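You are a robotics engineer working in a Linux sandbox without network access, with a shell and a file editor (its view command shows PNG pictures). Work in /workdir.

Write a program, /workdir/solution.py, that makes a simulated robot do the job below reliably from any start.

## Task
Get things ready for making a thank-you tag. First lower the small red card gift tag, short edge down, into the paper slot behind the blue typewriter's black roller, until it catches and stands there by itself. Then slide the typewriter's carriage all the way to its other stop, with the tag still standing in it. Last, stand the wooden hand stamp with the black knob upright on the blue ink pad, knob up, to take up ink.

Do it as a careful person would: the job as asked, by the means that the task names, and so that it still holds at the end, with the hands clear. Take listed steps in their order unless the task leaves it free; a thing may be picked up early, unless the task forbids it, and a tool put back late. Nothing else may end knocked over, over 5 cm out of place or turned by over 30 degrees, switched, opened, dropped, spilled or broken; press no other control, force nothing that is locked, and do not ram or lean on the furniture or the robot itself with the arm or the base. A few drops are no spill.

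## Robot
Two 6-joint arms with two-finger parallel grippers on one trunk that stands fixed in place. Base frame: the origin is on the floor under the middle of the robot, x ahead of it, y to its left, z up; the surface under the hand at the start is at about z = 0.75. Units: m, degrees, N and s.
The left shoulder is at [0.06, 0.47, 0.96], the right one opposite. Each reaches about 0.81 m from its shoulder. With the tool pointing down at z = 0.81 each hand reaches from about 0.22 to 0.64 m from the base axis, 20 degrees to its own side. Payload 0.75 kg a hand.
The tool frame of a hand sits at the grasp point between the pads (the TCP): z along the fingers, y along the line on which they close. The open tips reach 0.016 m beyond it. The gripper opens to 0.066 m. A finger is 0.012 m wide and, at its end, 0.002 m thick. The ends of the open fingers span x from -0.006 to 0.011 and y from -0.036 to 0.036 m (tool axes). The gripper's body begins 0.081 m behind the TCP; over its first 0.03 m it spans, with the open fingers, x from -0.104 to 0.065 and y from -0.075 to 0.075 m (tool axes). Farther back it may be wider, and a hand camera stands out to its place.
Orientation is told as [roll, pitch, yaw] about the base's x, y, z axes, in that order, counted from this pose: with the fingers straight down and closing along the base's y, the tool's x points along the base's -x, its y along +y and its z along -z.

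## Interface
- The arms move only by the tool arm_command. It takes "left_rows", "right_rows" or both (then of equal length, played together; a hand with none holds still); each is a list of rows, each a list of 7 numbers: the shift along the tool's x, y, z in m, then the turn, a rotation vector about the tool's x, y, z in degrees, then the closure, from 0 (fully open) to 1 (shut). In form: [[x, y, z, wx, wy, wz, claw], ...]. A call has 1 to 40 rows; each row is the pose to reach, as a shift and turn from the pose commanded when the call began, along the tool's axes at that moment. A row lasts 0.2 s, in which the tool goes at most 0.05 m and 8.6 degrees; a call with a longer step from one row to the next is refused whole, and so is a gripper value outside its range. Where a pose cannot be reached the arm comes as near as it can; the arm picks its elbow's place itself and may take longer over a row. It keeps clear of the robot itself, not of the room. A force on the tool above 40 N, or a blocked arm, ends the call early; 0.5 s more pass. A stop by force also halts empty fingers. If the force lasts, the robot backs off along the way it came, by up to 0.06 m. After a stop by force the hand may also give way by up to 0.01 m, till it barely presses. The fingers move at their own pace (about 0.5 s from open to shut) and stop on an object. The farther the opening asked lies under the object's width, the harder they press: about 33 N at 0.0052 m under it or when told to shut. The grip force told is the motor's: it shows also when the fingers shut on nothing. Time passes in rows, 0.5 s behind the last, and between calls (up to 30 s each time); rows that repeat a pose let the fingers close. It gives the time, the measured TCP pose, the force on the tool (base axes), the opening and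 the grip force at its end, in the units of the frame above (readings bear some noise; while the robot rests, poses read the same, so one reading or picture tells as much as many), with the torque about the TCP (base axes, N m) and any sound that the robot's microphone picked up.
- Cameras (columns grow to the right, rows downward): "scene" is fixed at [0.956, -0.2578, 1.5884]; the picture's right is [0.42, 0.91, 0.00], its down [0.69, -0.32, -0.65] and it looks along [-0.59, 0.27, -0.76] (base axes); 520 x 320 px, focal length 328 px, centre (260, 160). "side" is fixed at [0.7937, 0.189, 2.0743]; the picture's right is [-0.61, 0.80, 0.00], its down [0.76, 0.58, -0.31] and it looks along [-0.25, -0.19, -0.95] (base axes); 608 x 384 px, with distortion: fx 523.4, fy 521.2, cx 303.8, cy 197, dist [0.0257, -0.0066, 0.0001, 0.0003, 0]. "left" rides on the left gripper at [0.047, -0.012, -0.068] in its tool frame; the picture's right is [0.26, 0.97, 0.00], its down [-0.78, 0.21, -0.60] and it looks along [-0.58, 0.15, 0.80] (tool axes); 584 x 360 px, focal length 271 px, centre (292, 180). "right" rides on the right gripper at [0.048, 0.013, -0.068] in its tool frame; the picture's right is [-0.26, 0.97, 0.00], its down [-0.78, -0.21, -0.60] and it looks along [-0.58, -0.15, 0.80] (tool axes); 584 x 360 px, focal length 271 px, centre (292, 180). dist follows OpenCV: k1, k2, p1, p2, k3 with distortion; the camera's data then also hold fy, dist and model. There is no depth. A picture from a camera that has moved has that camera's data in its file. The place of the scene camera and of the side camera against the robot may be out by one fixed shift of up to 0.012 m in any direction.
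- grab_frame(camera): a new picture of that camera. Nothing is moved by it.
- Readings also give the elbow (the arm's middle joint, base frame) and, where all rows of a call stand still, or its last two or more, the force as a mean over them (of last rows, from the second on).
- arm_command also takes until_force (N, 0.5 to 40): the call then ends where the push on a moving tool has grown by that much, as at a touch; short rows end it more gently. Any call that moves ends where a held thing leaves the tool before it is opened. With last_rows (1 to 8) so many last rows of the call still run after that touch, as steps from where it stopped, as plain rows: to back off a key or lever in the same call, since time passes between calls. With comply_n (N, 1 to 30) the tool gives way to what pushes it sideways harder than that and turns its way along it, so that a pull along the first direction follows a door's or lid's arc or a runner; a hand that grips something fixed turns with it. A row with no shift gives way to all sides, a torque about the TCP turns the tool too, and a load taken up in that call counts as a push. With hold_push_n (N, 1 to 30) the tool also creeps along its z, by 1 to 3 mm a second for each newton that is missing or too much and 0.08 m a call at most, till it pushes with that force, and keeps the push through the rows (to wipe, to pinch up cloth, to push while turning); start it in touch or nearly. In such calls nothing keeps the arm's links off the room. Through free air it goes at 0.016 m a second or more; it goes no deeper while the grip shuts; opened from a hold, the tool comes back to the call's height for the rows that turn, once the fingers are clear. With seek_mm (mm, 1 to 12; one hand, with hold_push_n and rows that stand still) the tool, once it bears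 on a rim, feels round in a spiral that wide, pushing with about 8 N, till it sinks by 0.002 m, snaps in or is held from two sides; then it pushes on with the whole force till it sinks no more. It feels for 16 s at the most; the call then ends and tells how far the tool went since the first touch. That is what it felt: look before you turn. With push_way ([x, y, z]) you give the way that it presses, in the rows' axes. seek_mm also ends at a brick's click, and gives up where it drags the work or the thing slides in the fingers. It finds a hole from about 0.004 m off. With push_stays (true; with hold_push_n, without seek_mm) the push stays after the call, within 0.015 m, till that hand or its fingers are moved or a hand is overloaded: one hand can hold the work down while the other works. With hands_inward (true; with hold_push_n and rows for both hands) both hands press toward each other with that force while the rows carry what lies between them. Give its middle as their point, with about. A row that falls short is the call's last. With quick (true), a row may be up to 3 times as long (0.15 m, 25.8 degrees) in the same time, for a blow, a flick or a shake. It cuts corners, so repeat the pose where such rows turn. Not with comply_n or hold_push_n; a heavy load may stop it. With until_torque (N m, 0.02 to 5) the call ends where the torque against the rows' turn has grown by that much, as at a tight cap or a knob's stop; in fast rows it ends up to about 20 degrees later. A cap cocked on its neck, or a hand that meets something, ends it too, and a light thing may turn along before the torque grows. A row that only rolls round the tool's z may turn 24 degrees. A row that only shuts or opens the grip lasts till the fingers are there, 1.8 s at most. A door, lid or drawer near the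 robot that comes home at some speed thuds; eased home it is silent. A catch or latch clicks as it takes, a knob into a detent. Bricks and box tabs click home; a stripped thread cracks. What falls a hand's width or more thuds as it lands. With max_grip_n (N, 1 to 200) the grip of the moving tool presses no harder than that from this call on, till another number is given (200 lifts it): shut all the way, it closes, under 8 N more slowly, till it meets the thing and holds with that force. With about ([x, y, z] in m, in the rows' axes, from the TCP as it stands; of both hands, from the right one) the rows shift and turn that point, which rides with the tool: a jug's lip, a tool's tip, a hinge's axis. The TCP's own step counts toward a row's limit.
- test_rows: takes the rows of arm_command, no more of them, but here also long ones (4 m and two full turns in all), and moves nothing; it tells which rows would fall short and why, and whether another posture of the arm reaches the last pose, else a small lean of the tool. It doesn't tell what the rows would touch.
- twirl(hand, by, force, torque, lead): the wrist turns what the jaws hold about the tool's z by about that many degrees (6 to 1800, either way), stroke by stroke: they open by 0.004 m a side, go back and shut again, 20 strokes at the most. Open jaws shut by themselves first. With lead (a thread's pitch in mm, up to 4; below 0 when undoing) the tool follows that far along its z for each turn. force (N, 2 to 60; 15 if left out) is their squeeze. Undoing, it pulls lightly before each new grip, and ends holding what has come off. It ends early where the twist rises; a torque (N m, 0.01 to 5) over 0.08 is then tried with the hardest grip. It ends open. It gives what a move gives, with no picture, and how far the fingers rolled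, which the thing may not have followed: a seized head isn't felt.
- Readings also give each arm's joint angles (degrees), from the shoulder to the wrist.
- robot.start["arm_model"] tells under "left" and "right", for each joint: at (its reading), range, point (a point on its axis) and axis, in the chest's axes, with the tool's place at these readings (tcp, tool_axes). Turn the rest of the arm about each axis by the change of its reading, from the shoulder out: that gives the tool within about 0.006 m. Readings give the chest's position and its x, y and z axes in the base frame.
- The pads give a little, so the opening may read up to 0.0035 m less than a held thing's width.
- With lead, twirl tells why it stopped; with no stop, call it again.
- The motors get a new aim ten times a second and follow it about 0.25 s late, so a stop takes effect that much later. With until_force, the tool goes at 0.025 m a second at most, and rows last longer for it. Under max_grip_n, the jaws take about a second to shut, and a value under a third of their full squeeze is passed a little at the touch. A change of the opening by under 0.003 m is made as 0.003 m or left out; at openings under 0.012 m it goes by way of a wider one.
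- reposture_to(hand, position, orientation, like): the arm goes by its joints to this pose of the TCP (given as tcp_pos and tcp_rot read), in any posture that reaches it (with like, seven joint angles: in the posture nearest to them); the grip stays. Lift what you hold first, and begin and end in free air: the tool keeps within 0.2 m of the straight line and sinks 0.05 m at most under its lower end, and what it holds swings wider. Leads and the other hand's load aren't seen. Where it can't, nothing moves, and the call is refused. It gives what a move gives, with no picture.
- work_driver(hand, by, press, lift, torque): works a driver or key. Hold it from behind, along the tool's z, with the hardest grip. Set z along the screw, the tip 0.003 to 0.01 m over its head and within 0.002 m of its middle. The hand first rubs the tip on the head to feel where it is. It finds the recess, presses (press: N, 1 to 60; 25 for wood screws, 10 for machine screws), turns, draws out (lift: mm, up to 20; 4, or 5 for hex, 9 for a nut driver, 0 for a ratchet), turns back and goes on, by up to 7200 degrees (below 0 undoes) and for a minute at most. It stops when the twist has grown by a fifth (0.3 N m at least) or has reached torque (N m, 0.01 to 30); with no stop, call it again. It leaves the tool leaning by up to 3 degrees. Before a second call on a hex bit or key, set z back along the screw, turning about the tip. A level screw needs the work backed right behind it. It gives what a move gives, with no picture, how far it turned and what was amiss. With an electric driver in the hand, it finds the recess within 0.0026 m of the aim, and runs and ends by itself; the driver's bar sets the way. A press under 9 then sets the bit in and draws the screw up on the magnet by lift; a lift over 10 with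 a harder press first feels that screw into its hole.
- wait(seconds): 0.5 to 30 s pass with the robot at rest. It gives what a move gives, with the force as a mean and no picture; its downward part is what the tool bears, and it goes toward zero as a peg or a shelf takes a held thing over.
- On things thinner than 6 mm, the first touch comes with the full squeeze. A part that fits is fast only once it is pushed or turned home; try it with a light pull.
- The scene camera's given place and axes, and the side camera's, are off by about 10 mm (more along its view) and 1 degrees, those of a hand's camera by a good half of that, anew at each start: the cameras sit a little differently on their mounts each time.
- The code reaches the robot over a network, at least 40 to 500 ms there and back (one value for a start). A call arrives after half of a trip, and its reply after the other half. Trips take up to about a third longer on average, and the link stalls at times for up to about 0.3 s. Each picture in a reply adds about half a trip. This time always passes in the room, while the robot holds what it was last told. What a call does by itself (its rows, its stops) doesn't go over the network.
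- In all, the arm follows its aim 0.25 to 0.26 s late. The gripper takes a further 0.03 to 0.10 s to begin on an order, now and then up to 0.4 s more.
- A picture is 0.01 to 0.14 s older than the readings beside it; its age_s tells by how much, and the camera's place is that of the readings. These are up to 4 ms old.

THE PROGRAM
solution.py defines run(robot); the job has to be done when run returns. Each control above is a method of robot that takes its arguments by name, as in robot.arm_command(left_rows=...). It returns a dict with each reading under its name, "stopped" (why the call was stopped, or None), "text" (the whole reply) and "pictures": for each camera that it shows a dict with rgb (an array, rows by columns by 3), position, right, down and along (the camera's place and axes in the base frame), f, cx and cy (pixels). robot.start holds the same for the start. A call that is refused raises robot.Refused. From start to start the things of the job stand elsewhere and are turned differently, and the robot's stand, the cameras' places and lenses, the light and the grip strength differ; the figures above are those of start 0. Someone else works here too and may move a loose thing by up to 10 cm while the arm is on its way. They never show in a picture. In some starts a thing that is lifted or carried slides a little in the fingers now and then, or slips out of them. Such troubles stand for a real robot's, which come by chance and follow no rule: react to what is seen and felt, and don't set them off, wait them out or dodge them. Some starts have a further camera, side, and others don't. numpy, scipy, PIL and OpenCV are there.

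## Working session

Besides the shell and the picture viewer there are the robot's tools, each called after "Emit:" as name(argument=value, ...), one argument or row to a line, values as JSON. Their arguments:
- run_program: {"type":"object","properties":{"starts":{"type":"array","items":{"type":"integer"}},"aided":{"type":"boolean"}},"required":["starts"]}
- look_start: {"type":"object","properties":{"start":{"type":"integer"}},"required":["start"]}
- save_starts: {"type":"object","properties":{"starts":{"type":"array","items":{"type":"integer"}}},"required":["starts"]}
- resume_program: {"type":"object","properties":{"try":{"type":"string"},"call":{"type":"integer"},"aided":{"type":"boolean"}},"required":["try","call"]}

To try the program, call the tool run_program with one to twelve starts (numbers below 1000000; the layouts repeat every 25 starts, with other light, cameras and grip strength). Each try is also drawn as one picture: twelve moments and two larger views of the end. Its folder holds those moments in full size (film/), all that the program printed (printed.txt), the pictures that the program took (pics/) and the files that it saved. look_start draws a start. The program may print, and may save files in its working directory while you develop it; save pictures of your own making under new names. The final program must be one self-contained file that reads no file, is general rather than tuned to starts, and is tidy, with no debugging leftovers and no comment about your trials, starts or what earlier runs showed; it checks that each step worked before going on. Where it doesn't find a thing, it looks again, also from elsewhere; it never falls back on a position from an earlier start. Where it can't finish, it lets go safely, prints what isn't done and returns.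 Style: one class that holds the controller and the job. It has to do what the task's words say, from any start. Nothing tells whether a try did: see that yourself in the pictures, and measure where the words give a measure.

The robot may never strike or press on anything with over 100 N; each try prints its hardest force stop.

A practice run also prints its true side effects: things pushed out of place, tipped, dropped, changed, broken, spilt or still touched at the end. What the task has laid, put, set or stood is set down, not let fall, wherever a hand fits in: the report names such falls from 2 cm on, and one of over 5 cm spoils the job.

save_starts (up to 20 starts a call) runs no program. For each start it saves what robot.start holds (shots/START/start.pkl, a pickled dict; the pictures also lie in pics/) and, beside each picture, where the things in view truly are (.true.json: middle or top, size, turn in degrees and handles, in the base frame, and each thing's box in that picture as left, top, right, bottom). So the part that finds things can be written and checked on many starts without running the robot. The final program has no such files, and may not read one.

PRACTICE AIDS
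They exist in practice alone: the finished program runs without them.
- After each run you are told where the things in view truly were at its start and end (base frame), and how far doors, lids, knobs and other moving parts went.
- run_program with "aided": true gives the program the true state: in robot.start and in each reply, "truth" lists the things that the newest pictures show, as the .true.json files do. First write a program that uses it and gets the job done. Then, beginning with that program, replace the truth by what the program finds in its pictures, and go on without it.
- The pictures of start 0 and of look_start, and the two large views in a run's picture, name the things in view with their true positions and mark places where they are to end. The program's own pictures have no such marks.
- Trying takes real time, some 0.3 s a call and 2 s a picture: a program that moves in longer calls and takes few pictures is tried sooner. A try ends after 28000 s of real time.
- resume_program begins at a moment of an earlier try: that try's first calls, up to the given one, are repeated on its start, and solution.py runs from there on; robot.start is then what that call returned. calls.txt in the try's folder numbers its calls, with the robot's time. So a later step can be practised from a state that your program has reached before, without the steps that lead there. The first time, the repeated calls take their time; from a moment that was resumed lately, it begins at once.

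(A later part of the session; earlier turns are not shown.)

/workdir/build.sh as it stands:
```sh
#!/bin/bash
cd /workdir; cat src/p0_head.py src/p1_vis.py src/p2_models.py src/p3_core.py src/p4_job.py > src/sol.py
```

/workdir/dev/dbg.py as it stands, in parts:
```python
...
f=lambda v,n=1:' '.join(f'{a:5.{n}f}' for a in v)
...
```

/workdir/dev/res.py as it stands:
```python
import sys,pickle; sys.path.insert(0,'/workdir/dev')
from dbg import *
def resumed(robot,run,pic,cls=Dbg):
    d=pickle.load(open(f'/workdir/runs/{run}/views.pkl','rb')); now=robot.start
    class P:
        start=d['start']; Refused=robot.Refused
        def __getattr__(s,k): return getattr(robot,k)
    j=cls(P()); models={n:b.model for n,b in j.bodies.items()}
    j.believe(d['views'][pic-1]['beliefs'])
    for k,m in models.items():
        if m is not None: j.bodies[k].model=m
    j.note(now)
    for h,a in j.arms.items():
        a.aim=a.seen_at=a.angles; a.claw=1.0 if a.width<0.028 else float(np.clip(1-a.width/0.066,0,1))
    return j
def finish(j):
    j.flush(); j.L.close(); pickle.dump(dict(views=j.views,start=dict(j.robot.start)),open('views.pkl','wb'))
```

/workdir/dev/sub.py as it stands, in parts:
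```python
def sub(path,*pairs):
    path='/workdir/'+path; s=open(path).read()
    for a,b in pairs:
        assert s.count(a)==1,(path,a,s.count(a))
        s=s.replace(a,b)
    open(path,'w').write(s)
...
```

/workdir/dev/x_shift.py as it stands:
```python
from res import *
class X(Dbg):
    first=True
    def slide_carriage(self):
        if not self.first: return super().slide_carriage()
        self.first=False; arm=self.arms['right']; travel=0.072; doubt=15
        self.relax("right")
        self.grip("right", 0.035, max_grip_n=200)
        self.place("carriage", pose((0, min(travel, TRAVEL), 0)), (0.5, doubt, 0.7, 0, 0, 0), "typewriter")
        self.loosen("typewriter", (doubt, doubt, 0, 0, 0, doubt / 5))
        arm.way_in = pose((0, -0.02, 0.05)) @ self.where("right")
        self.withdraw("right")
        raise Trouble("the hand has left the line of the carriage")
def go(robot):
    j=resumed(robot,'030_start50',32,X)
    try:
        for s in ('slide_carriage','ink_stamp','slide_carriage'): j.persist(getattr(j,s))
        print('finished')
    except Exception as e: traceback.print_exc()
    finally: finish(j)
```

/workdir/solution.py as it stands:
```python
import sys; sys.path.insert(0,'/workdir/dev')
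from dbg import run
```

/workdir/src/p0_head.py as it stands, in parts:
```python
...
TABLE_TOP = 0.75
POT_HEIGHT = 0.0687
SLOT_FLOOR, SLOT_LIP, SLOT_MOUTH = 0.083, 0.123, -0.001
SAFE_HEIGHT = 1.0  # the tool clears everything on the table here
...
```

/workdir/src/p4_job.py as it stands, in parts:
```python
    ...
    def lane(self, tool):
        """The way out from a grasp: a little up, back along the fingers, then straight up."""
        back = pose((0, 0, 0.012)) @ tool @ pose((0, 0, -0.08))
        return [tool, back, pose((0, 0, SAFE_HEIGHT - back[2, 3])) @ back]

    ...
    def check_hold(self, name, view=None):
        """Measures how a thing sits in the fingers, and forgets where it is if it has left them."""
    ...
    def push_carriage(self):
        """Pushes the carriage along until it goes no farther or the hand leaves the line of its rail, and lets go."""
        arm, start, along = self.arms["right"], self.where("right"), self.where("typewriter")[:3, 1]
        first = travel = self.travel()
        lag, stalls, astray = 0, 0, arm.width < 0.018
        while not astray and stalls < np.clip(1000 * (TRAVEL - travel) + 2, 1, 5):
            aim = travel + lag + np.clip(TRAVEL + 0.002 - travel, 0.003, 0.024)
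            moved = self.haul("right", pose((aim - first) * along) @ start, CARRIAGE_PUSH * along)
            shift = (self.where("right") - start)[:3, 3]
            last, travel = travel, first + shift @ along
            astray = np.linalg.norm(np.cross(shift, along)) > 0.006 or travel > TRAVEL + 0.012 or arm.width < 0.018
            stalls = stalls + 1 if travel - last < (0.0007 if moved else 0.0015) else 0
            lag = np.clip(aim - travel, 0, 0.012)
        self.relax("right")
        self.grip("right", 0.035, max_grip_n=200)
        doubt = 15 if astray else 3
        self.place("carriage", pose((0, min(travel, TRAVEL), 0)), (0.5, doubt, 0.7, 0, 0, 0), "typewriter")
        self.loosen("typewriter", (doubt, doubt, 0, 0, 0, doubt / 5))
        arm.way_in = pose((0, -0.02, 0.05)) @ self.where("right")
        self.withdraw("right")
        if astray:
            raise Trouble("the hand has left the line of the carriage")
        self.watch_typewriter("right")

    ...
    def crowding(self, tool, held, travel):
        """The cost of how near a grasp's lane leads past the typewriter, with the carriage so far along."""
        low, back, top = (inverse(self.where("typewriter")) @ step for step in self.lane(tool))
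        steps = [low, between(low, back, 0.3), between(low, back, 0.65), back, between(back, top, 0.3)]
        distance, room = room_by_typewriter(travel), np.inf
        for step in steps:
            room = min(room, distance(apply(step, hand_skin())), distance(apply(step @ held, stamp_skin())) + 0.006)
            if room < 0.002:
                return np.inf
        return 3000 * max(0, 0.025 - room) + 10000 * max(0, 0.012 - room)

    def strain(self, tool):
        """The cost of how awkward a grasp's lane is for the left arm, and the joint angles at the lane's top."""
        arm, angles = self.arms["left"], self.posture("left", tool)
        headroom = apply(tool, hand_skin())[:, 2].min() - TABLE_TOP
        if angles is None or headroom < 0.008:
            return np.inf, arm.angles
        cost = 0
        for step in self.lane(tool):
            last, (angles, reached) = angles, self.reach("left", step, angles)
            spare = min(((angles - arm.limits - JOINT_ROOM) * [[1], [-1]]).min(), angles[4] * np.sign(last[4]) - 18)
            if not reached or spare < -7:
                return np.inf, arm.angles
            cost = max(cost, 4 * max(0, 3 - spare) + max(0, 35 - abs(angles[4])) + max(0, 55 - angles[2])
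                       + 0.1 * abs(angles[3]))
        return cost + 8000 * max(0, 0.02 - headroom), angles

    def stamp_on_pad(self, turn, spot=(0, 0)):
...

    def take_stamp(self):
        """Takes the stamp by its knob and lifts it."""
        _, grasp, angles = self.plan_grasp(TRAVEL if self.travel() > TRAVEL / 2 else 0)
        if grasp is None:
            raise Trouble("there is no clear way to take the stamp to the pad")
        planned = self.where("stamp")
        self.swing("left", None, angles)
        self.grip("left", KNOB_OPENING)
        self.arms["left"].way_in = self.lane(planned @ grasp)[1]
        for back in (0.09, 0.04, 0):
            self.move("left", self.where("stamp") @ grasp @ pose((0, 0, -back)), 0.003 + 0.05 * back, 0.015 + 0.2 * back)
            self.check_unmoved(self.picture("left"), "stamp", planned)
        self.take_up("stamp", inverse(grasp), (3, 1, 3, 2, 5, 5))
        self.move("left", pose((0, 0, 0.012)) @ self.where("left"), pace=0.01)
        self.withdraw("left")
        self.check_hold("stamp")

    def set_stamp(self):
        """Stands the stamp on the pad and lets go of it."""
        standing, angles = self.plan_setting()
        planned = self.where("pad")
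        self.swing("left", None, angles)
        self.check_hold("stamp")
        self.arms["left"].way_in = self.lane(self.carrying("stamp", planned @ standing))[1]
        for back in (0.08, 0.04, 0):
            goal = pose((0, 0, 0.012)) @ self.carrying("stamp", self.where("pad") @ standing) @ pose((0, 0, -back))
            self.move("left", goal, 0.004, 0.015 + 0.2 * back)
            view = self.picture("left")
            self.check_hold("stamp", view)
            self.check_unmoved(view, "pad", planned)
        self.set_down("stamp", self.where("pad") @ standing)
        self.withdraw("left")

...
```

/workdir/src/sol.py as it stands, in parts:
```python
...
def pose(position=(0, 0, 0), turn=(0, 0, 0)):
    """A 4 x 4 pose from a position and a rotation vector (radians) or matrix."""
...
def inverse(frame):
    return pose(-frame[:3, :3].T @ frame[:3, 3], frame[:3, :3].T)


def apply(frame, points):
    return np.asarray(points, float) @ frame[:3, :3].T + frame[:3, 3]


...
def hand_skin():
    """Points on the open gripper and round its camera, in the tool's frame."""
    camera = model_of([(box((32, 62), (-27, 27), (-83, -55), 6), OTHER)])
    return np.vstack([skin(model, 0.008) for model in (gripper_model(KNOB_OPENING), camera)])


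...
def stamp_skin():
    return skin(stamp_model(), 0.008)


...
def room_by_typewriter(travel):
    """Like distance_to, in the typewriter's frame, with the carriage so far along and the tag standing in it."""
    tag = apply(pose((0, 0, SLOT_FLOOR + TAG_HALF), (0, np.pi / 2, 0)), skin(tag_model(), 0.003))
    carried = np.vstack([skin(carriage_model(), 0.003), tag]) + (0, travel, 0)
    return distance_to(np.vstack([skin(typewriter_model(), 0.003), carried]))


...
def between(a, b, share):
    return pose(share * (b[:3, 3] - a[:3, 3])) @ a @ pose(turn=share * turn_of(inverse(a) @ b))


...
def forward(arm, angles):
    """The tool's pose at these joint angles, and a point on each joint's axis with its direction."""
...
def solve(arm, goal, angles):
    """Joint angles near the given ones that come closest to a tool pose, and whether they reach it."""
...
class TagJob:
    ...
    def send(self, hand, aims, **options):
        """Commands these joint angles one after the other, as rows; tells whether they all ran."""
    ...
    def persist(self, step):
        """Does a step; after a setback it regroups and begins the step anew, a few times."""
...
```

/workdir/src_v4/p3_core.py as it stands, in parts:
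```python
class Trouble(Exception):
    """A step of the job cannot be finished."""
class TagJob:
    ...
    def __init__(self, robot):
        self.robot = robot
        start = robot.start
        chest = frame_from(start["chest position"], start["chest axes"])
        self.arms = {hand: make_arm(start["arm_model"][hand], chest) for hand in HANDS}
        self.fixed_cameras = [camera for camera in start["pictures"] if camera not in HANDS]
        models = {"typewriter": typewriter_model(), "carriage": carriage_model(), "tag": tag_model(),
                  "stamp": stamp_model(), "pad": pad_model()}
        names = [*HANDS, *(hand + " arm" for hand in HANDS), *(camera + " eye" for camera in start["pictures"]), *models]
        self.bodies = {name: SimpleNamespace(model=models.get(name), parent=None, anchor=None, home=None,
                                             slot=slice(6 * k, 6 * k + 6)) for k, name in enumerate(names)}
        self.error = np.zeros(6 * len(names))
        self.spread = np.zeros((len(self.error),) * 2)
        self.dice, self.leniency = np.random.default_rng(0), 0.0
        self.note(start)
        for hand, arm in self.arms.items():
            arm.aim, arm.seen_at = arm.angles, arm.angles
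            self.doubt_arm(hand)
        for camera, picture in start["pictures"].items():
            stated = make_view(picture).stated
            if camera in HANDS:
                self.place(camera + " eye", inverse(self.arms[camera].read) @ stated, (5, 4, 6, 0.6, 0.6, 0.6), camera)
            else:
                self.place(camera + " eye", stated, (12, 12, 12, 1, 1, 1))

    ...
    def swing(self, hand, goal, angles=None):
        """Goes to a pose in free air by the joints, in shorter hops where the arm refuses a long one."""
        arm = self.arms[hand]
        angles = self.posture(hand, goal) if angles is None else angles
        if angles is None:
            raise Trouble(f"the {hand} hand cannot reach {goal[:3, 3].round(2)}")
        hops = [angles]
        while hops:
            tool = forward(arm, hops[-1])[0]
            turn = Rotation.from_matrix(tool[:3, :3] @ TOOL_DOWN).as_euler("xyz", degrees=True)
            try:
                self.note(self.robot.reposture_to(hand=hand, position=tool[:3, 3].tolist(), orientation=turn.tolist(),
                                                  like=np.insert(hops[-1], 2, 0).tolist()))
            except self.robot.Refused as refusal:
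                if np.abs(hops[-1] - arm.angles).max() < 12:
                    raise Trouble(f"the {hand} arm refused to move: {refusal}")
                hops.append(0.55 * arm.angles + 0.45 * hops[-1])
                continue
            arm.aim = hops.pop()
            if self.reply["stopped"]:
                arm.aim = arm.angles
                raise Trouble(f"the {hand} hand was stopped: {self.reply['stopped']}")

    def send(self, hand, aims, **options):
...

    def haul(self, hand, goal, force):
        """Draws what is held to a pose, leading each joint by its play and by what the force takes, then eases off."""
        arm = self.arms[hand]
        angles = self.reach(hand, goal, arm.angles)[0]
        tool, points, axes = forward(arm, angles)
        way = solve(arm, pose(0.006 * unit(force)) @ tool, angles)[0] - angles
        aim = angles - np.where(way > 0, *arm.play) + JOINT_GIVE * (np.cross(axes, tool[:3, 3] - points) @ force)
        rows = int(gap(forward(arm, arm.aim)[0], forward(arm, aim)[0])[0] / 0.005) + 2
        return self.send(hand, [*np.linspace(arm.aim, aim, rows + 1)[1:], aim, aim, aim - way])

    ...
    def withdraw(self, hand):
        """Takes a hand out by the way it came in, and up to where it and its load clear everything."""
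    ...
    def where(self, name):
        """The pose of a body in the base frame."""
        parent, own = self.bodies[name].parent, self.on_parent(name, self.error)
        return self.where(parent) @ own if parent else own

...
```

```bash
cd /workdir && mkdir -p src_v5 && cp src/p*.py src_v5/ && python - <<'EOF'
import sys; sys.path.insert(0,'dev')
from sub import sub
sub('src/p3_core.py',
("""    def haul(self, hand, goal, force):""","""    def haul(self, hand, goal, force, pace):"""),
("""forward(arm, aim)[0])[0] / 0.005) + 2""","""forward(arm, aim)[0])[0] / pace) + 2"""),
("""                raise Trouble(f"the {hand} hand was stopped: {self.reply['stopped']}")
            far, turn""","""                raise Trouble(f"the {hand} hand was stopped: {self.reply['stopped'] or 'its way is out of reach'}")
            far, turn"""))
sub('src/p4_job.py',
("lag, stalls, astray = 0, 0, arm.width < 0.018","lag, stalls, pace, astray = 0, 0, 0.003, arm.width < 0.018"),
("CARRIAGE_PUSH * along)","CARRIAGE_PUSH * along, pace)"),
("""            lag = np.clip(aim - travel, 0, 0.012)
""","""            lag, pace = np.clip(aim - travel, 0, 0.012), pace if moved else 0.0012
"""),
("""        low, back, top = (inverse(self.where("typewriter")) @ step for step in self.lane(tool))
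        steps = [low, between(low, back, 0.3), between(low, back, 0.65), back, between(back, top, 0.3)]
        distance, room = room_by_typewriter(travel), np.inf
        for step in steps:
            room = min(room, distance(apply(step, hand_skin())), distance(apply(step @ held, stamp_skin())) + 0.006)
""","""        low, back, top = self.lane(tool)
        distance, undone, room = room_by_typewriter(travel), inverse(self.where("typewriter")), np.inf
        for step in (low, between(low, back, 0.3), between(low, back, 0.65), back, between(back, top, 0.3)):
            hand, stamp = apply(step, hand_skin()), apply(step @ held, stamp_skin())
            room = min(room, distance(apply(undone, hand)), distance(apply(undone, stamp)) + 0.006,
                       (hand[:, ::2] - PLATFORM_EDGE).max(axis=1).min())
"""),
('''"""The cost of how near a grasp's lane leads past the typewriter, with the carriage so far along."""''',
 '''"""The cost of how near a grasp's lane comes to the robot and the typewriter, its carriage so far along."""'''),
("""        return cost + 8000 * max(0, 0.02 - headroom), angles
""","""        repeats = sum(np.abs(angles - tried).max() < 25 for tried in self.lanes_tried)
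        return cost + 8000 * max(0, 0.02 - headroom) + 25 * repeats, angles
"""),
("""        planned = self.where("stamp")
        self.swing("left", None, angles)
""","""        planned = self.where("stamp")
        self.enter_lane(angles)
"""),
("""        planned = self.where("pad")
        self.swing("left", None, angles)
""","""        planned = self.where("pad")
        self.enter_lane(angles)
"""),
("""    def take_stamp(self):""","""    def enter_lane(self, angles):
        \"\"\"Swings the left hand to the top of a lane; should it lead to a setback, the next plan prefers another.\"\"\"
        self.lanes_tried.append(angles)
        self.swing("left", None, angles)

    def take_stamp(self):"""),
("""        self.withdraw("left")
        self.check_hold("stamp")
""","""        self.withdraw("left")
        self.check_hold("stamp")
        self.lanes_tried.pop()
"""))
sub('src/p3_core.py',("self.dice, self.leniency = np.random.default_rng(0), 0.0","self.dice, self.leniency, self.lanes_tried = np.random.default_rng(0), 0.0, []"))
sub('src/p0_head.py',("POT_HEIGHT = 0.0687\n","PLATFORM_EDGE = (0.165, 0.84)  # x and z of the upper front edge of the slab that carries the arms\nPOT_HEIGHT = 0.0687\n"))
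EOF
./build.sh && printf "import sys; sys.path.insert(0,'/workdir/dev')\nfrom x_shift import go as run\n" > solution.py && cat solution.py
```

```text
import sys; sys.path.insert(0,'/workdir/dev')
from x_shift import go as run
```

Emit:
resume_program(
  try="030_start50",
  call=79,
)

```text
start 50: the program ran to its end; ended at 553 s after 163 calls; force stops 29, the hardest at 40 N; side effects: typewriter carriage was not taken as far as it goes; picture: runs/051_start50/film.png
truly, at the start (base frame, m): gift tag middle [0.58, -0.33, 0.819], turned -90.0 degrees; typewriter paper slot top [0.536, -0.05, 0.833], turned -90.0 degrees; typewriter carriage middle [0.519, -0.048, 0.846], slid to 0.0 (shut 0.0, open 0.09); thanks stamp middle [0.274, 0.17, 0.784], turned 156.0 degrees; blue ink pad middle [0.665, 0.217, 0.757], turned 18.0 degrees; digit 8 key middle [0.378, -0.095, 0.819], slid to -0.0 (shut 0.0, open 0.009); digit 9 key middle [0.378, -0.117, 0.819], slid to -0.0 (shut 0.0, open 0.009); digit 7 key middle [0.378, -0.072, 0.819], slid to -0.0 (shut 0.0, open 0.009); letter i key middle [0.357, -0.106, 0.81], slid to -0.0 (shut 0.0, open 0.009); digit 0 key middle [0.378, -0.14, 0.819], slid to -0.0 (shut 0.0, open 0.009); letter u key middle [0.357, -0.084, 0.81], slid to -0.0 (shut 0.0, open 0.009); letter o key middle [0.357, -0.129, 0.81], slid to -0.0 (shut 0.0, open 0.009); digit 6 key middle [0.378, -0.05, 0.819], slid to -0.0 (shut 0.0, open 0.009); letter y key middle [0.357, -0.061, 0.81], slid to -0.0 (shut 0.0, open 0.009); letter p key middle [0.357, -0.151, 0.81], slid to -0.0 (shut 0.0, open 0.009); letter j key middle [0.336, -0.095, 0.801], slid to -0.0 (shut 0.0, open 0.009)
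truly, at the end (base frame, m): gift tag middle [0.514, 0.018, 0.883], turned -88.0 degrees; typewriter paper slot top [0.518, 0.029, 0.833], turned -88.0 degrees; typewriter carriage middle [0.501, 0.031, 0.846], slid to 0.0627 (shut 0.0, open 0.09); thanks stamp middle [0.274, 0.17, 0.784], turned 156.0 degrees; blue ink pad middle [0.665, 0.217, 0.757], turned 18.0 degrees; digit 9 key middle [0.364, -0.106, 0.819], slid to -0.0 (shut 0.0, open 0.009); digit 8 key middle [0.363, -0.083, 0.819], slid to -0.0 (shut 0.0, open 0.009); digit 0 key middle [0.365, -0.128, 0.819], slid to -0.0 (shut 0.0, open 0.009); digit 7 key middle [0.363, -0.061, 0.819], slid to -0.0 (shut 0.0, open 0.009); digit 6 key middle [0.362, -0.038, 0.819], slid to -0.0 (shut 0.0, open 0.009); letter i key middle [0.343, -0.095, 0.81], slid to -0.0 (shut 0.0, open 0.009); letter o key middle [0.343, -0.117, 0.81], slid to -0.0 (shut 0.0, open 0.009); letter u key middle [0.342, -0.072, 0.81], slid to -0.0 (shut 0.0, open 0.009); letter p key middle [0.344, -0.14, 0.81], slid to -0.0 (shut 0.0, open 0.009); digit 5 key middle [0.361, -0.016, 0.819], slid to -0.0 (shut 0.0, open 0.009); letter y key middle [0.341, -0.05, 0.81], slid to -0.0 (shut 0.0, open 0.009)
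truly, parts that move: typewriter carriage slides from 0 (shut) to 90 (open) mm: 0 at the start, 0 to 62.7 on the way, 62.7 at the end; digit 8 key slides from 0 (shut) to 9 (open) mm: -0 at the start, -0 to -0 on the way, -0 at the end; digit 9 key slides from 0 (shut) to 9 (open) mm: -0 at the start, -0 to -0 on the way, -0 at the end; digit 7 key slides from 0 (shut) to 9 (open) mm: -0 at the start, -0 to -0 on the way, -0 at the end; letter i key slides from 0 (shut) to 9 (open) mm: -0 at the start, -0 to -0 on the way, -0 at the end; digit 0 key slides from 0 (shut) to 9 (open) mm: -0 at the start, -0 to -0 on the way, -0 at the end; letter u key slides from 0 (shut) to 9 (open) mm: -0 at the start, -0 to -0 on the way, -0 at the end; letter o key slides from 0 (shut) to 9 (open) mm: -0 at the start, -0 to -0 on the way, -0 at the end
[slide_carriage pic 0] Setback: the hand has left the line of the carriage.
[slide_carriage pic 6] Setback: the carriage is short of its stop.
[slide_carriage pic 16] Setback: the carriage is short of its stop.
[slide_carriage pic 26] Setback: the carriage is short of its stop.
[slide_carriage pic 36] Setback: the carriage is short of its stop.
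[slide_carriage pic 46] Setback: the carriage is short of its stop.
Traceback (most recent call last):
  File "/workdir/dev/x_shift.py", line 17, in go
    for s in ('slide_carriage','ink_stamp','slide_carriage'): j.persist(getattr(j,s))
                                                              ~~~~~~~~~^^^^^^^^^^^^^^
  File "/workdir/dev/dbg.py", line 64, in persist
    s.log('STEP',step.__name__); return super().persist(w)
                                        ~~~~~~~~~~~~~~~^^^
  File "/workdir/src/sol.py", line 1310, in persist
    raise Trouble("too many setbacks")
sol.Trouble: too many setbacks
```

```bash
cd /workdir && grep -E "haul|relax|r grip|TEXT|typewriter|carriage  " runs/051_start50/log.txt | cut -c1-330 | head -60; grep -m3 "TEXT.*force" runs/051_start50/log.txt
```

```text
r relax   501  -133   846 | e  -0.0  -0.0  -0.0 0.1 | q    26    36    88    50    43    77 | lag  0.03  1.09  0.35 -0.27 -0.02  0.18 | F    -0    -1    -6  t 174 
r grip 0.035 0.035 0.1 F     5     1    -5 
   fit  typewriter 0.92 519.7 -36.1 751.4 rot  -0.1   0.0   1.1 | q -12.7 -13.8   6.9  -0.1   0.1   1.5 | h 
   fit  carriage   0.87 travel 58.1 | q -13.7 -14.2   7.8  -0.1   0.2   1.4 | h 
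   fit  typewriter 0.99 520.4 -36.1 751.4 rot  -0.1   0.0   1.0 | q  -0.8 -10.7  27.3  -0.7   0.8   0.2 | h 
   fit  carriage   0.92 travel 57.8 | q  -3.2 -10.6  27.4  -0.8   0.9   0.2 | h 
r grip 0.045 0.045 0.0 F     4     2     2 
   fit  typewriter 0.98 520.5 -36.2 751.4 rot  -0.1   0.0   1.0 | q  -0.2   0.3  -0.5  -0.2   1.1   0.7 | h  -0.2   0.2   2.5   0.4   0.7  -0.0
   fit  carriage   0.95 travel 58.4 | q  -0.2   0.3  -0.5  -0.2   1.1   0.7 | h  -0.4   0.3   1.8   0.3   0.7   0.0
   fit  typewriter 0.91 520.9 -36.4 751.4 rot  -0.1   0.0   0.9 | q  -0.2   0.4  -0.6  -0.2   1.2   0.7 | h  -0.2  -0.2   1.9   0.1   0.8   0.1
   fit  carriage   0.95 travel 58.5 | q  -0.2   0.4  -0.6  -0.2   1.2   0.7 | h  -0.1  -0.2   1.8   0.1   0.8   0.1
r grip 0 0.0254 19.9 F   -12    -9     7 
   TEXT ['stopped in row 9 (right hand): the force on the tool passed its limit at 40 N (the readings are from after the stop); the commanded pose is now the measured one']
r haul   499  -109   855 | e   0.3 -23.3   0.1 0.5 | q    26    34    90    54    42    74 | lag  0.00  0.00  0.00  0.00  0.00  0.00 | F     4     1     2 M -0.13 -0.32 -0.25 t 201 stopped in row 9 (right hand): the force on the tool passed its limit 
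   TEXT ['stopped in row 20 (right hand): the force on the tool passed its limit at 40 N (the readings are from after the stop); the commanded pose is now the measured one']
r haul   499   -96   855 | e   0.6 -35.9   0.2 1.2 | q    26    34    90    52    42    75 | lag  0.00  0.00  0.00  0.00  0.00  0.00 | F     0     0     3 M -0.10 -0.50 -0.37 t 206 stopped in row 20 (right hand): the force on the tool passed its limit
   TEXT ['stopped in row 20 (right hand): the force on the tool passed its limit at 40 N (the readings are from after the stop); the commanded pose is now the measured one']
r haul   499   -96   855 | e   0.6 -35.8   0.3 2.0 | q    26    34    89    51    43    77 | lag  0.00  0.00  0.00  0.00  0.00  0.00 | F     2     0     3 M -0.04 -0.48 -0.36 t 211 stopped in row 20 (right hand): the force on the tool passed its limit
   TEXT ['stopped in row 21 (right hand): the force on the tool passed its limit at 40 N (the readings are from after the stop); the commanded pose is now the measured one']
r haul   499   -96   855 | e   0.7 -35.4   0.5 2.5 | q    27    34    89    50    43    78 | lag  0.00  0.00  0.00  0.00  0.00  0.00 | F     1    -0     2 M -0.08 -0.46 -0.30 t 216 stopped in row 21 (right hand): the force on the tool passed its limit
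   TEXT ['stopped in row 21 (right hand): the force on the tool passed its limit at 40 N (the readings are from after the stop); the commanded pose is now the measured one']
r haul   499   -95   855 | e   0.7 -35.8   0.6 2.9 | q    27    35    89    49    43    79 | lag  0.00  0.00  0.00  0.00  0.00  0.00 | F     1    -1     2 M -0.05 -0.46 -0.34 t 220 stopped in row 21 (right hand): the force on the tool passed its limit
r relax   500  -131   855 | e  -0.2  -0.1   0.1 0.1 | q    27    34    89    49    43    79 | lag  0.07  0.82  0.31 -0.25 -0.06  0.29 | F    -4    -1    -6  t 222 
r grip 0.035 0.0355 0.0 F    -2    -1    -4 
   fit  typewriter 0.99 521.1 -36.2 751.4 rot  -0.1   0.0   0.7 | q  -0.2   0.4  -0.6  -0.2   1.2   0.7 | h  -0.1  -0.2   1.7   0.1   0.8   0.1
   fit  carriage   0.89 travel 59.8 | q  -0.2   0.4  -0.6  -0.2   1.2   0.7 | h   0.0  -0.2   1.5   0.1   0.8   0.1
   fit  typewriter 0.89 520.6 -36.7 751.4 rot  -0.1   0.0   0.8 | q  -0.2   0.4  -0.5  -0.2   1.2   0.7 | h  -0.7  -0.9   0.6   0.2   0.9  -0.0
   fit  carriage   0.78 travel 59.6 | q  -0.2   0.4  -0.6  -0.2   1.2   0.7 | h  -0.5  -0.5   0.8   0.2   0.8   0.0
   refi carriage   0.78 travel 59.5 | q  -0.2   0.4  -0.6  -0.2   1.2   0.7 | h  -0.3  -0.4   0.8   0.3   0.7   0.0
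   fit  typewriter 0.92 520.2 -36.4 751.4 rot  -0.1   0.0   0.9 | q -13.9 -14.8   8.5  -0.1   0.2   1.5 | h 
   fit  carriage   0.87 travel 59.5 | q -14.8 -15.6   8.9  -0.2   0.3   1.5 | h 
   fit  typewriter 1.00 520.7 -36.5 751.3 rot  -0.1   0.0   0.9 | q  -5.5  -9.1  27.9  -0.9   1.0   0.2 | h 
   fit  carriage   0.96 travel 59.4 | q  -7.6  -8.9  27.9  -0.9   1.1   0.2 | h 
PIC 9 right regroup sight_typewriter
   fit  typewriter 0.94 520.8 -36.8 751.3 rot  -0.1   0.0   0.9 | q   0.0   0.3  -0.3  -0.4   1.2   1.1 | h  -0.3   0.4  -0.6   0.2   0.2   0.0
   fit  carriage   0.95 travel 59.2 | q  -0.2   0.4  -0.4  -0.2   1.2   0.8 | h  -0.4   0.4  -0.6   0.2   0.3   0.0
PIC 10 right regroup sight_typewriter
   fit  typewriter 0.96 520.7 -36.7 751.3 rot  -0.1  -0.0   0.9 | q  -0.1   0.6  -0.7  -0.4   1.3   1.0 | h   0.1  -0.9  -1.0   0.0   0.6   0.2
   fit  carriage   0.78 travel 59.1 | q  -0.1   0.5  -0.6  -0.3   1.2   0.9 | h   0.1  -0.5  -1.0   0.1   0.6   0.1
PIC 11 left regroup sight_typewriter
   fit  typewriter 0.99 520.4 -36.1 751.3 rot  -0.1  -0.0   0.9 | q   1.4   0.4  -0.5  -3.3  -0.9   1.0 | h  -0.4   0.2   0.2  -0.0   0.4  -0.0
   fit  carriage   0.95 travel 59.0 | q   1.4   0.3  -0.4  -3.4  -0.9   1.1 | h  -0.4   0.1   0.2  -0.1   0.4  -0.0
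PIC 12 left regroup sight_typewriter
   fit  typewriter 0.96 520.4 -36.0 751.4 rot  -0.1  -0.0   0.9 | q   1.5   0.2  -0.5  -3.5  -0.6   1.2 | h  -0.7   0.4   0.2  -0.0   0.4  -0.3
   fit  carriage   0.87 travel 59.1 | q   1.5   0.2  -0.4  -3.5  -0.7   1.3 | h  -0.5   0.8   0.6   0.1   0.4  -0.3
r grip 0.045 0.0445 0.1 F     4     2     2 
   fit  typewriter 0.99 520.4 -36.1 751.4 rot  -0.1  -0.0   0.9 | q  -0.1   0.5  -0.8  -0.3   1.3   0.9 | h  -0.0   0.0   1.1   0.1   0.7  -0.0
   fit  carriage   0.92 travel 59.2 | q  -0.1   0.5  -0.6  -0.3   1.2   0.9 | h  -0.5   0.1   0.3   0.0   0.8   0.0
   fit  typewriter 0.91 520.6 -36.1 751.4 rot  -0.1  -0.0   0.9 | q  -0.1   0.5  -0.8  -0.3   1.3   0.8 | h  -0.5  -0.2   0.8  -0.1   0.8   0.1
   fit  carriage   0.93 travel 59.2 | q  -0.2   0.5  -0.7  -0.2   1.3   0.8 | h  -0.5  -0.1   0.7  -0.1   0.8   0.1
r grip 0 0.0254 19.8 F   -13    -8     8 
   TEXT ['stopped in row 7 (right hand): the force on the tool passed its limit at 40 N (the readings are from after the stop); the commanded pose is now the measured one']
r haul   499  -107   856 | e   0.3 -24.0   0.2 0.5 | q    26    34    90    54    42    74 | lag  0.00  0.00  0.00  0.00  0.00  0.00 | F     1    -0     2 M -0.13 -0.37 -0.35 t 283 stopped in row 7 (right hand): the force on the tool passed its limit 
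   TEXT ['stopped in row 18 (right hand): the force on the tool passed its limit at 40 N (the readings are from after the stop); the commanded pose is now the measured one']
r haul   499   -95   856 | e   0.6 -35.8   0.3 1.3 | q    26    34    89    52    42    76 | lag  0.00  0.00  0.00  0.00  0.00  0.00 | F     1    -0     2 M -0.12 -0.48 -0.38 t 287 stopped in row 18 (right hand): the force on the tool passed its limit
   TEXT ['stopped in row 22 (right hand): the force on the tool passed its limit at 40 N (the readings are from after the stop); the commanded pose is now the measured one']
r haul   499   -95   856 | e   0.6 -35.2  -0.0 2.0 | q    27    34    89    51    43    77 | lag  0.00  0.00  0.00  0.00  0.00  0.00 | F     1    -0     3 M -0.02 -0.45 -0.38 t 292 stopped in row 22 (right hand): the force on the tool passed its limit
   TEXT ['stopped in row 19 (right hand): the force on the tool passed its limit at 40 N (the readings are from after the stop); the commanded pose is now the measured one']
r haul   499   -94   856 | e   0.6 -35.9   0.0 2.6 | q    27    34    89    50    43    78 | lag  0.00  0.00  0.00  0.00  0.00  0.00 | F     0    -1     2 M -0.04 -0.47 -0.31 t 297 stopped in row 19 (right hand): the force on the tool passed its limit
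   TEXT ['stopped in row 18 (right hand): the force on the tool passed its limit at 40 N (the readings are from after the stop); the commanded pose is now the measured one']
   TEXT ['stopped in row 9 (right hand): the force on the tool passed its limit at 40 N (the readings are from after the stop); the commanded pose is now the measured one']
   TEXT ['stopped in row 20 (right hand): the force on the tool passed its limit at 40 N (the readings are from after the stop); the commanded pose is now the measured one']
   TEXT ['stopped in row 20 (right hand): the force on the tool passed its limit at 40 N (the readings are from after the stop); the commanded pose is now the measured one']
```

```bash
cd /workdir && grep -E "haul|relax|r grip|r glide" runs/046_start50/log.txt | cut -c1-230 | tail -22 | head -16;  grep -E "haul" runs/045_start50/log.txt | cut -c1-230; grep -E "haul" runs/030_start50/log.txt | cut -c1-230; grep -E "haul" runs/046_start61/log.txt | cut -c1-230
```

```text
r glide   534   -89   959 | e  -0.5   0.1  -0.1 0.2 | q    29    41    55    33    68   111 | lag -0.24  0.24 -0.00  0.13  0.32 -0.25 | F     5     2     8  t 77 
r glide   534   -83   944 | e  -0.4  -0.4  -1.8 0.2 | q    30    42    56    33    66   111 | lag -0.20  0.25  0.19 -0.13  0.11  0.21 | F     1    -0     5  t 81 
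r glide   535   -75   923 | e  -0.7   0.4  -0.2 0.2 | q    31    44    55    32    65   111 | lag -0.15  0.11  1.11  0.02  0.02 -0.09 | F   -21   -15    -1  t 85 
r grip 0.03 0.0304 0.0 F     2     0     1 
r glide   535  -108   973 | e  -0.8  -0.7  -8.0 0.8 | q    27    39    56    32    70   110 | lag  0.14  2.85  0.16 -0.03 -0.39 -0.04 | F    25    13    -1  t 92 
r glide   534  -109  1000 | e  -0.6  -0.7  -2.6 0.6 | q    27    39    50    31    76   114 | lag  0.13  2.87  0.51 -0.24  0.00  0.09 | F    -3    -1    -9  t 93 
r grip 0.045 0.0454 0.0 F    10     3    -5 
r glide   514  -223   896 | e   1.4   0.3   2.5 0.4 | q    15    27    95    52    50    70 | lag -0.13  0.15 -0.28 -0.80  0.32  0.67 | F     3    -0     6  t 127 
r glide   514  -208   856 | e  -1.2   0.2  -0.0 0.1 | q    17    31    96    56    45    66 | lag -0.07  0.02  0.20 -0.51  0.12  0.31 | F    -0    -1     6  t 131 
r grip 0 0.0254 20.0 F    -3    -2     6 
r haul   514  -184   854 | e  -0.0  -7.4  -0.8 1.0 | q    19    32    94    54    44    68 | lag -2.98  0.09  0.59 -1.78 -0.35  0.29 | F    -2   -20     8 M -0.39 -0.07 -0.09 t 137 
r haul   514  -160   854 | e   0.2  -6.0  -0.7 0.8 | q    22    34    92    54    43    71 | lag -2.89  0.20  0.53 -1.42 -0.33  0.16 | F    -6   -22     8 M -0.14 -0.17 -0.20 t 140 
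r haul   514  -136   854 | e  -0.0  -5.2  -0.6 0.9 | q    25    35    88    53    42    75 | lag -2.78  0.31  0.22 -1.96 -0.01  0.74 | F    -3   -20     9 M -0.27 -0.29 -0.22 t 143 
r haul   514  -112   854 | e  -0.2  -4.8  -0.8 0.9 | q    27    37    85    51    42    79 | lag -2.77  0.40  0.09 -2.02  0.25  0.84 | F     6   -17     9 M -0.28  0.13  0.13 t 146 
r haul   514  -109   854 | e   0.2  -7.0  -0.7 1.1 | q    27    37    85    51    42    80 | lag  0.00  0.00  0.00  0.00  0.00  0.00 | F     1    -1     2 M -0.10 -0.52 -0.42 t 148 stopped in row 5 (right hand): the force on the t
r relax   514  -116   854 | e  -0.2  -0.1   0.2 0.1 | q    27    37    85    51    42    80 | lag  0.05  1.35  0.41 -0.35 -0.06  0.27 | F    -3    -2    -8  t 149 
r haul   514  -184   853 | e   0.4  -6.7  -1.0 0.9 | q    19    33    94    54    44    68 | lag -2.74  0.20  0.44 -2.01 -0.33  0.85 | F    -7   -21     9 M -0.30 -0.10 -0.19 t 139 
r haul   514  -165   853 | e   0.2  -5.0  -1.0 0.8 | q    22    34    92    54    43    71 | lag -3.26  0.29  0.43 -2.00 -0.48  0.76 | F    -0   -21     8 M -0.23 -0.07  0.02 t 142 
r haul   514  -144   853 | e   0.0  -4.4  -1.1 0.6 | q    24    35    89    54    42    74 | lag -3.97  0.43  0.38 -1.84 -0.27  0.61 | F     4   -22     8 M -0.27  0.19  0.21 t 145 
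r haul   515  -122   853 | e   0.3 -20.1  -1.0 0.5 | q    24    36    89    54    42    74 | lag  0.00  0.00  0.00  0.00  0.00  0.00 | F    11     5    -0 M -0.14 -0.25 -0.27 t 147 stopped in row 5 (right hand): the force on the t
r haul   515  -116   853 | e  -0.1 -17.6  -0.8 1.5 | q    26    36    87    51    41    77 | lag  0.00  0.00  0.00  0.00  0.00  0.00 | F     4     3    -0 M -0.27 -0.25 -0.24 t 150 stopped in row 15 (right hand): the force on the 
r haul   515  -114   853 | e   0.1 -12.4  -0.8 1.6 | q    27    36    86    50    41    79 | lag  0.00  0.00  0.00  0.00  0.00  0.00 | F     7     4     1 M -0.19 -0.36 -0.36 t 154 stopped in row 14 (right hand): the force on the 
r haul   515  -114   853 | e   0.1  -9.7  -0.7 1.7 | q    27    37    86    50    41    79 | lag  0.00  0.00  0.00  0.00  0.00  0.00 | F     6     2     1 M -0.18 -0.33 -0.27 t 157 stopped in row 14 (right hand): the force on the 
r haul   515  -114   853 | e   0.2  -8.0  -1.0 1.7 | q    27    37    86    50    41    79 | lag  0.00  0.00  0.00  0.00  0.00  0.00 | F     4     3     0 M -0.16 -0.38 -0.34 t 160 stopped in row 14 (right hand): the force on the 
r haul   515  -114   853 | e  -0.1  -6.4  -0.8 1.6 | q    27    37    86    50    41    79 | lag  0.00  0.00  0.00  0.00  0.00  0.00 | F     0    -1     1 M -0.05 -0.54 -0.35 t 164 stopped in row 14 (right hand): the force on the 
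r haul   515  -114   853 | e  -0.1  -5.9  -0.8 1.6 | q    27    37    86    50    41    79 | lag  0.00  0.00  0.00  0.00  0.00  0.00 | F     1    -0     1 M -0.07 -0.38 -0.28 t 167 stopped in row 14 (right hand): the force on the 
r haul   515  -114   853 | e   0.1  -4.0  -1.0 1.2 | q    27    37    85    51    41    79 | lag  0.00  0.00  0.00  0.00  0.00  0.00 | F    -1    -1     2 M -0.09 -0.47 -0.36 t 171 stopped in row 16 (right hand): the force on the 
r haul   515  -114   853 | e   0.1  -1.7  -0.9 0.8 | q    27    37    85    52    41    78 | lag -5.02  0.54  0.34 -2.12 -0.70  0.63 | F    16   -22     0 M -0.43  0.47  0.35 t 175 
r haul   515  -112   853 | e   0.3  -4.0  -1.1 0.9 | q    27    37    85    52    41    78 | lag  0.00  0.00  0.00  0.00  0.00  0.00 | F     2    -0     1 M -0.24 -0.30 -0.17 t 177 stopped in row 5 (right hand): the force on the t
r haul   514  -177   853 | e   0.1 -26.5  -0.6 1.0 | q    17    32    95    54    46    67 | lag  0.00  0.00  0.00  0.00  0.00  0.00 | F    -0     2    -1 M -0.18 -0.40 -0.31 t 158 stopped in row 8 (right hand): the force on the t
r haul   514  -171   853 | e  -0.1  -4.9  -0.5 1.4 | q    21    33    93    54    43    70 | lag -3.04 -0.02  0.73 -2.28 -0.70  1.01 | F   -12   -22     1 M -0.48 -0.40 -0.54 t 162 
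r haul   514  -144   853 | e  -0.1  -4.6  -0.7 1.3 | q    24    35    89    53    43    74 | lag  0.00  0.00  0.00  0.00  0.00  0.00 | F    -1    -1     0 M -0.14 -0.41 -0.33 t 166 stopped in row 12 (right hand): the force on the 
r haul   514  -117   853 | e  -0.3 -30.8  -0.7 1.8 | q    24    35    89    52    43    75 | lag  0.00  0.00  0.00  0.00  0.00  0.00 | F     6     3     1 M -0.19 -0.34 -0.32 t 168 stopped in row 8 (right hand): the force on the t
r haul   514  -116   853 | e  -0.2 -31.6  -0.3 2.4 | q    24    35    88    50    43    77 | lag  0.00  0.00  0.00  0.00  0.00  0.00 | F     0     1     1 M -0.20 -0.37 -0.28 t 170 stopped in row 9 (right hand): the force on the t
r haul   514  -115   853 | e -12.6 -17.5  -8.6 4.1 | q    26    36    88    50    43    77 | lag  0.00  0.00  0.00  0.00  0.00  0.00 | F     0     2     1 M -0.19 -0.19 -0.14 t 173 stopped in row 11 (right hand): the force on the 
r haul   514  -113   853 | e -12.5 -18.5  -8.7 4.7 | q    26    36    88    49    43    78 | lag  0.00  0.00  0.00  0.00  0.00  0.00 | F     6     2     3 M -0.16 -0.15  0.04 t 175 stopped in row 8 (right hand): the force on the t
r haul   514  -113   853 | e -12.7 -17.3  -8.6 4.7 | q    27    36    88    49    43    78 | lag  0.00  0.00  0.00  0.00  0.00  0.00 | F     3     1     0 M -0.23 -0.14 -0.07 t 178 stopped in row 9 (right hand): the force on the t
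r haul   514  -113   853 | e -12.5 -16.1  -8.6 4.9 | q    27    36    87    48    43    78 | lag  0.00  0.00  0.00  0.00  0.00  0.00 | F     5     2     2 M -0.20 -0.17 -0.05 t 180 stopped in row 9 (right hand): the force on the t
r haul   514  -113   853 | e -12.6 -11.8  -8.7 4.8 | q    27    37    87    49    43    78 | lag  0.00  0.00  0.00  0.00  0.00  0.00 | F     1     1     1 M -0.20 -0.16 -0.06 t 182 stopped in row 10 (right hand): the force on the 
r haul   514  -113   853 | e -12.9 -10.8  -8.5 4.8 | q    27    37    87    48    43    79 | lag  0.00  0.00  0.00  0.00  0.00  0.00 | F     6     1     2 M -0.15 -0.09 -0.03 t 185 stopped in row 10 (right hand): the force on the 
r haul   514  -113   853 | e -12.9 -10.6  -8.5 5.0 | q    27    37    87    48    43    79 | lag  0.00  0.00  0.00  0.00  0.00  0.00 | F     4     2     2 M -0.20 -0.15 -0.05 t 187 stopped in row 8 (right hand): the force on the t
r haul   514  -113   853 | e -12.8  -7.6  -8.2 5.0 | q    28    37    86    48    43    79 | lag  0.00  0.00  0.00  0.00  0.00  0.00 | F     6     3     2 M -0.25  0.00  0.04 t 190 stopped in row 10 (right hand): the force on the 
r haul   514  -113   853 | e -13.5   7.5  -8.2 4.3 | q    29    38    85    50    42    78 | lag -3.37  0.88  0.58 -3.68  0.05  0.20 | F     3   -21    -4 M -0.77  0.28  0.66 t 194 
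r haul   514  -111   853 | e -13.4   6.7  -8.3 4.1 | q    29    38    85    50    42    78 | lag  0.00  0.00  0.00  0.00  0.00  0.00 | F     0     1     0 M -0.21 -0.14 -0.07 t 196 stopped in row 5 (right hand): the force on the t
r haul   499  -100   857 | e   0.4  -2.7  -0.4 0.9 | q    29    36    87    52    41    78 | lag -2.56  0.14  0.34 -1.48 -0.21  0.60 | F    -3   -19    10 M -0.30 -0.21 -0.17 t 252 
r haul   499   -98   857 | e   0.6  -3.2  -0.3 0.9 | q    29    36    86    52    41    78 | lag -2.62  0.12  0.37 -1.49 -0.16  0.56 | F     0   -19    11 M -0.23 -0.09 -0.02 t 253 
r haul   499   -97   857 | e   0.6  -3.6  -0.3 0.9 | q    29    36    86    52    41    78 | lag -2.66  0.09  0.42 -1.46 -0.15  0.49 | F    -1   -19    11 M -0.27 -0.09  0.06 t 255 
r haul   473  -177   853 | e   0.0 -17.7  -0.4 0.8 | q    20    27   104    56    45    63 | lag  0.00  0.00  0.00  0.00  0.00  0.00 | F     0     3    -0 M -0.19 -0.46 -0.39 t 133 stopped in row 8 (right hand): the force on the t
r haul   473  -158   853 | e  -0.0  -7.0  -0.4 0.9 | q    24    28   102    56    43    67 | lag -2.46  0.05  1.07 -1.72 -0.59  0.95 | F    -7   -20     1 M -0.47 -0.22 -0.56 t 137 
r haul   473  -134   853 | e  -0.1  -5.1  -0.7 0.7 | q    27    30    99    55    42    70 | lag -2.32  0.27  0.89 -1.47 -0.46  0.92 | F    -7   -19     1 M -0.30 -0.21 -0.51 t 139 
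r haul   473  -110   854 | e  -0.2  -5.9  -0.4 0.7 | q    30    31    96    54    41    74 | lag -2.38  0.17  1.02 -1.56 -0.38  0.93 | F    -5   -18     1 M -0.38 -0.20 -0.53 t 142 
r haul   473  -103   854 | e  -0.4  -8.6  -0.5 0.7 | q    30    32    95    54    40    75 | lag  0.00  0.00  0.00  0.00  0.00  0.00 | F    -2    -1    -2 M  0.05 -0.56 -0.39 t 144 stopped in row 5 (right hand): the force on the t
r haul   473  -100   854 | e  -0.2  -8.8  -0.5 0.8 | q    31    32    94    53    40    76 | lag  0.00  0.00  0.00  0.00  0.00  0.00 | F     7     4     1 M -0.15 -0.41 -0.38 t 146 stopped in row 9 (right hand): the force on the t
r haul   473   -97   854 | e   0.2 -11.4  -0.4 1.2 | q    31    32    94    52    41    76 | lag  0.00  0.00  0.00  0.00  0.00  0.00 | F     3     0     4 M -0.13 -0.57 -0.44 t 148 stopped in row 8 (right hand): the force on the t
```

```bash
cd /workdir && cat > dev/x_force.py <<'EOF'
from x_shift import *
class Y(X):
    def push_carriage(self):
        arm=self.arms['right']; along=self.where('typewriter')[:3,1]; start=self.where('right')
        def show(tag):
            tool,points,axes=forward(arm,arm.angles)
            tq=np.cross(axes,tool[:3,3]-points)@arm.force+axes@np.array(self.reply['right_torque'])
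            print(tag,'moved',f((self.where('right')-start)[:3,3]*1000),'lag',f(arm.angles-arm.aim,2),'F',f(arm.force,0),'tq',f(tq,1),'S' if self.reply['stopped'] else '')
        show('grip')
        for F in (10,15,20,24,27,30,33,36,36,36):
            tool,points,axes=forward(arm,arm.angles)
            way=solve(arm,pose(0.002*along)@tool,arm.angles)[0]-arm.angles
            aim=arm.angles-arm.play.mean(axis=0)*[0,1,1,0,0,0]+JOINT_GIVE*(np.cross(axes,tool[:3,3]-points)@(F*along))
            self.send('right',[*np.linspace(arm.aim,aim,5)[1:],aim,aim,aim]); show(f'F{F}')
        raise KeyboardInterrupt
def go(robot):
    j=resumed(robot,'030_start50',32,Y)
    try: j.persist(j.slide_carriage)
    except KeyboardInterrupt: pass
    finally: finish(j)
EOF
printf "import sys; sys.path.insert(0,'/workdir/dev')\nfrom x_force import go as run\n" > solution.py && cat solution.py
```

```text
import sys; sys.path.insert(0,'/workdir/dev')
from x_force import go as run
```

Emit:
resume_program(
  try="030_start50",
  call=79,
)

```text
start 50: the program ran to its end; ended at 220 s after 25 calls; force stops 4, the hardest at 40 N; side effects: typewriter carriage is still touched; typewriter carriage was not taken as far as it goes; picture: runs/052_start50/film.png
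truly, at the start (base frame, m): gift tag middle [0.58, -0.33, 0.819], turned -90.0 degrees; typewriter paper slot top [0.536, -0.05, 0.833], turned -90.0 degrees; typewriter carriage middle [0.519, -0.048, 0.846], slid to 0.0 (shut 0.0, open 0.09); thanks stamp middle [0.274, 0.17, 0.784], turned 156.0 degrees; blue ink pad middle [0.665, 0.217, 0.757], turned 18.0 degrees; digit 8 key middle [0.378, -0.095, 0.819], slid to -0.0 (shut 0.0, open 0.009); digit 9 key middle [0.378, -0.117, 0.819], slid to -0.0 (shut 0.0, open 0.009); digit 7 key middle [0.378, -0.072, 0.819], slid to -0.0 (shut 0.0, open 0.009); letter i key middle [0.357, -0.106, 0.81], slid to -0.0 (shut 0.0, open 0.009); digit 0 key middle [0.378, -0.14, 0.819], slid to -0.0 (shut 0.0, open 0.009); letter u key middle [0.357, -0.084, 0.81], slid to -0.0 (shut 0.0, open 0.009); letter o key middle [0.357, -0.129, 0.81], slid to -0.0 (shut 0.0, open 0.009); digit 6 key middle [0.378, -0.05, 0.819], slid to -0.0 (shut 0.0, open 0.009); letter y key middle [0.357, -0.061, 0.81], slid to -0.0 (shut 0.0, open 0.009); letter p key middle [0.357, -0.151, 0.81], slid to -0.0 (shut 0.0, open 0.009); letter j key middle [0.336, -0.095, 0.801], slid to -0.0 (shut 0.0, open 0.009)
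truly, at the end (base frame, m): gift tag middle [0.514, 0.014, 0.883], turned -88.0 degrees; typewriter paper slot top [0.518, 0.024, 0.833], turned -88.0 degrees; typewriter carriage middle [0.501, 0.026, 0.846], slid to 0.0584 (shut 0.0, open 0.09); thanks stamp middle [0.274, 0.17, 0.784], turned 156.0 degrees; blue ink pad middle [0.665, 0.217, 0.757], turned 18.0 degrees; typewriter middle [0.399, -0.037, 0.796], turned -88.0 degrees; digit 0 key middle [0.364, -0.128, 0.819], slid to -0.0 (shut 0.0, open 0.009); digit 9 key middle [0.364, -0.106, 0.819], slid to -0.0 (shut 0.0, open 0.009); digit 8 key middle [0.363, -0.083, 0.819], slid to -0.0 (shut 0.0, open 0.009); digit 7 key middle [0.362, -0.061, 0.819], slid to -0.0 (shut 0.0, open 0.009); letter p key middle [0.343, -0.14, 0.81], slid to -0.0 (shut 0.0, open 0.009); letter o key middle [0.343, -0.117, 0.81], slid to -0.0 (shut 0.0, open 0.009); letter i key middle [0.342, -0.095, 0.81], slid to -0.0 (shut 0.0, open 0.009); digit 6 key middle [0.362, -0.038, 0.819], slid to -0.0 (shut 0.0, open 0.009); letter u key middle [0.342, -0.072, 0.81], slid to -0.0 (shut 0.0, open 0.009); letter y key middle [0.341, -0.05, 0.81], slid to -0.0 (shut 0.0, open 0.009)
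truly, parts that move: typewriter carriage slides from 0 (shut) to 90 (open) mm: 0 at the start, 0 to 58.4 on the way, 58.4 at the end; digit 8 key slides from 0 (shut) to 9 (open) mm: -0 at the start, -0 to -0 on the way, -0 at the end; digit 9 key slides from 0 (shut) to 9 (open) mm: -0 at the start, -0 to -0 on the way, -0 at the end; digit 7 key slides from 0 (shut) to 9 (open) mm: -0 at the start, -0 to -0 on the way, -0 at the end; letter i key slides from 0 (shut) to 9 (open) mm: -0 at the start, -0 to -0 on the way, -0 at the end; digit 0 key slides from 0 (shut) to 9 (open) mm: -0 at the start, -0 to -0 on the way, -0 at the end; letter u key slides from 0 (shut) to 9 (open) mm: -0 at the start, -0 to -0 on the way, -0 at the end; letter o key slides from 0 (shut) to 9 (open) mm: -0 at the start, -0 to -0 on the way, -0 at the end
[slide_carriage pic 0] Setback: the hand has left the line of the carriage.
grip moved   0.0   0.0   0.0 lag  0.02  0.38  0.53 -0.47  0.24  0.10 F    -7    -7     6 tq  -0.7  -2.2   1.2  -0.2   1.5   0.0 
F10 moved  -0.1   0.2   0.1 lag -1.69  0.96  0.21 -0.39 -0.07  0.12 F    -2   -11     2 tq  -4.5  -0.5   1.2  -0.8  -0.4   0.0 
F15 moved  -0.2   0.4   0.2 lag -2.48  0.90  0.37 -0.56 -0.37  0.06 F     7   -11     4 tq  -7.0  -1.9  -1.4  -0.5  -1.4   0.1 
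F20 moved  -0.0   1.2   0.3 lag -3.23  0.92  0.41 -0.73 -0.71 -0.02 F    12   -15     3 tq -10.8  -1.9  -2.2  -0.8  -2.7   0.1 
F24 moved  -0.2   1.4   0.3 lag -3.98  0.93  0.39 -1.10 -0.49  0.46 F     4   -21     2 tq -10.8  -0.5   1.2  -1.5  -1.6   0.2 
F27 moved  -0.2   1.6   0.3 lag -4.56  0.99  0.47 -0.79 -0.52  0.03 F     6   -24     2 tq -12.7  -0.5   0.8  -1.7  -2.2   0.2 
F30 moved  -0.2   1.7   0.4 lag -5.04  0.97  0.48 -1.06 -0.58  0.18 F     4   -25     1 tq -12.7   0.0   2.0  -1.9  -1.7   0.2 
F33 moved  -0.3   1.7   0.2 lag -5.56  0.99  0.56 -1.10 -0.66  0.11 F     5   -28     1 tq -14.5  -0.0   1.9  -2.3  -2.3   0.1 
F36 moved  -0.3   1.8   0.2 lag -6.06  1.00  0.55 -1.23 -0.69  0.17 F     9   -28    -0 tq -15.9   0.4   1.3  -2.3  -3.0   0.2 
F36 moved  -0.3   2.0   0.3 lag -6.05  1.00  0.54 -1.25 -0.68  0.20 F     4   -30     1 tq -14.8   0.4   2.7  -2.5  -2.1   0.2 
F36 moved  -0.3   2.0   0.3 lag -6.06  1.00  0.55 -1.23 -0.68  0.17 F     5   -29     1 tq -15.0   0.3   2.2  -2.4  -2.4   0.2
```

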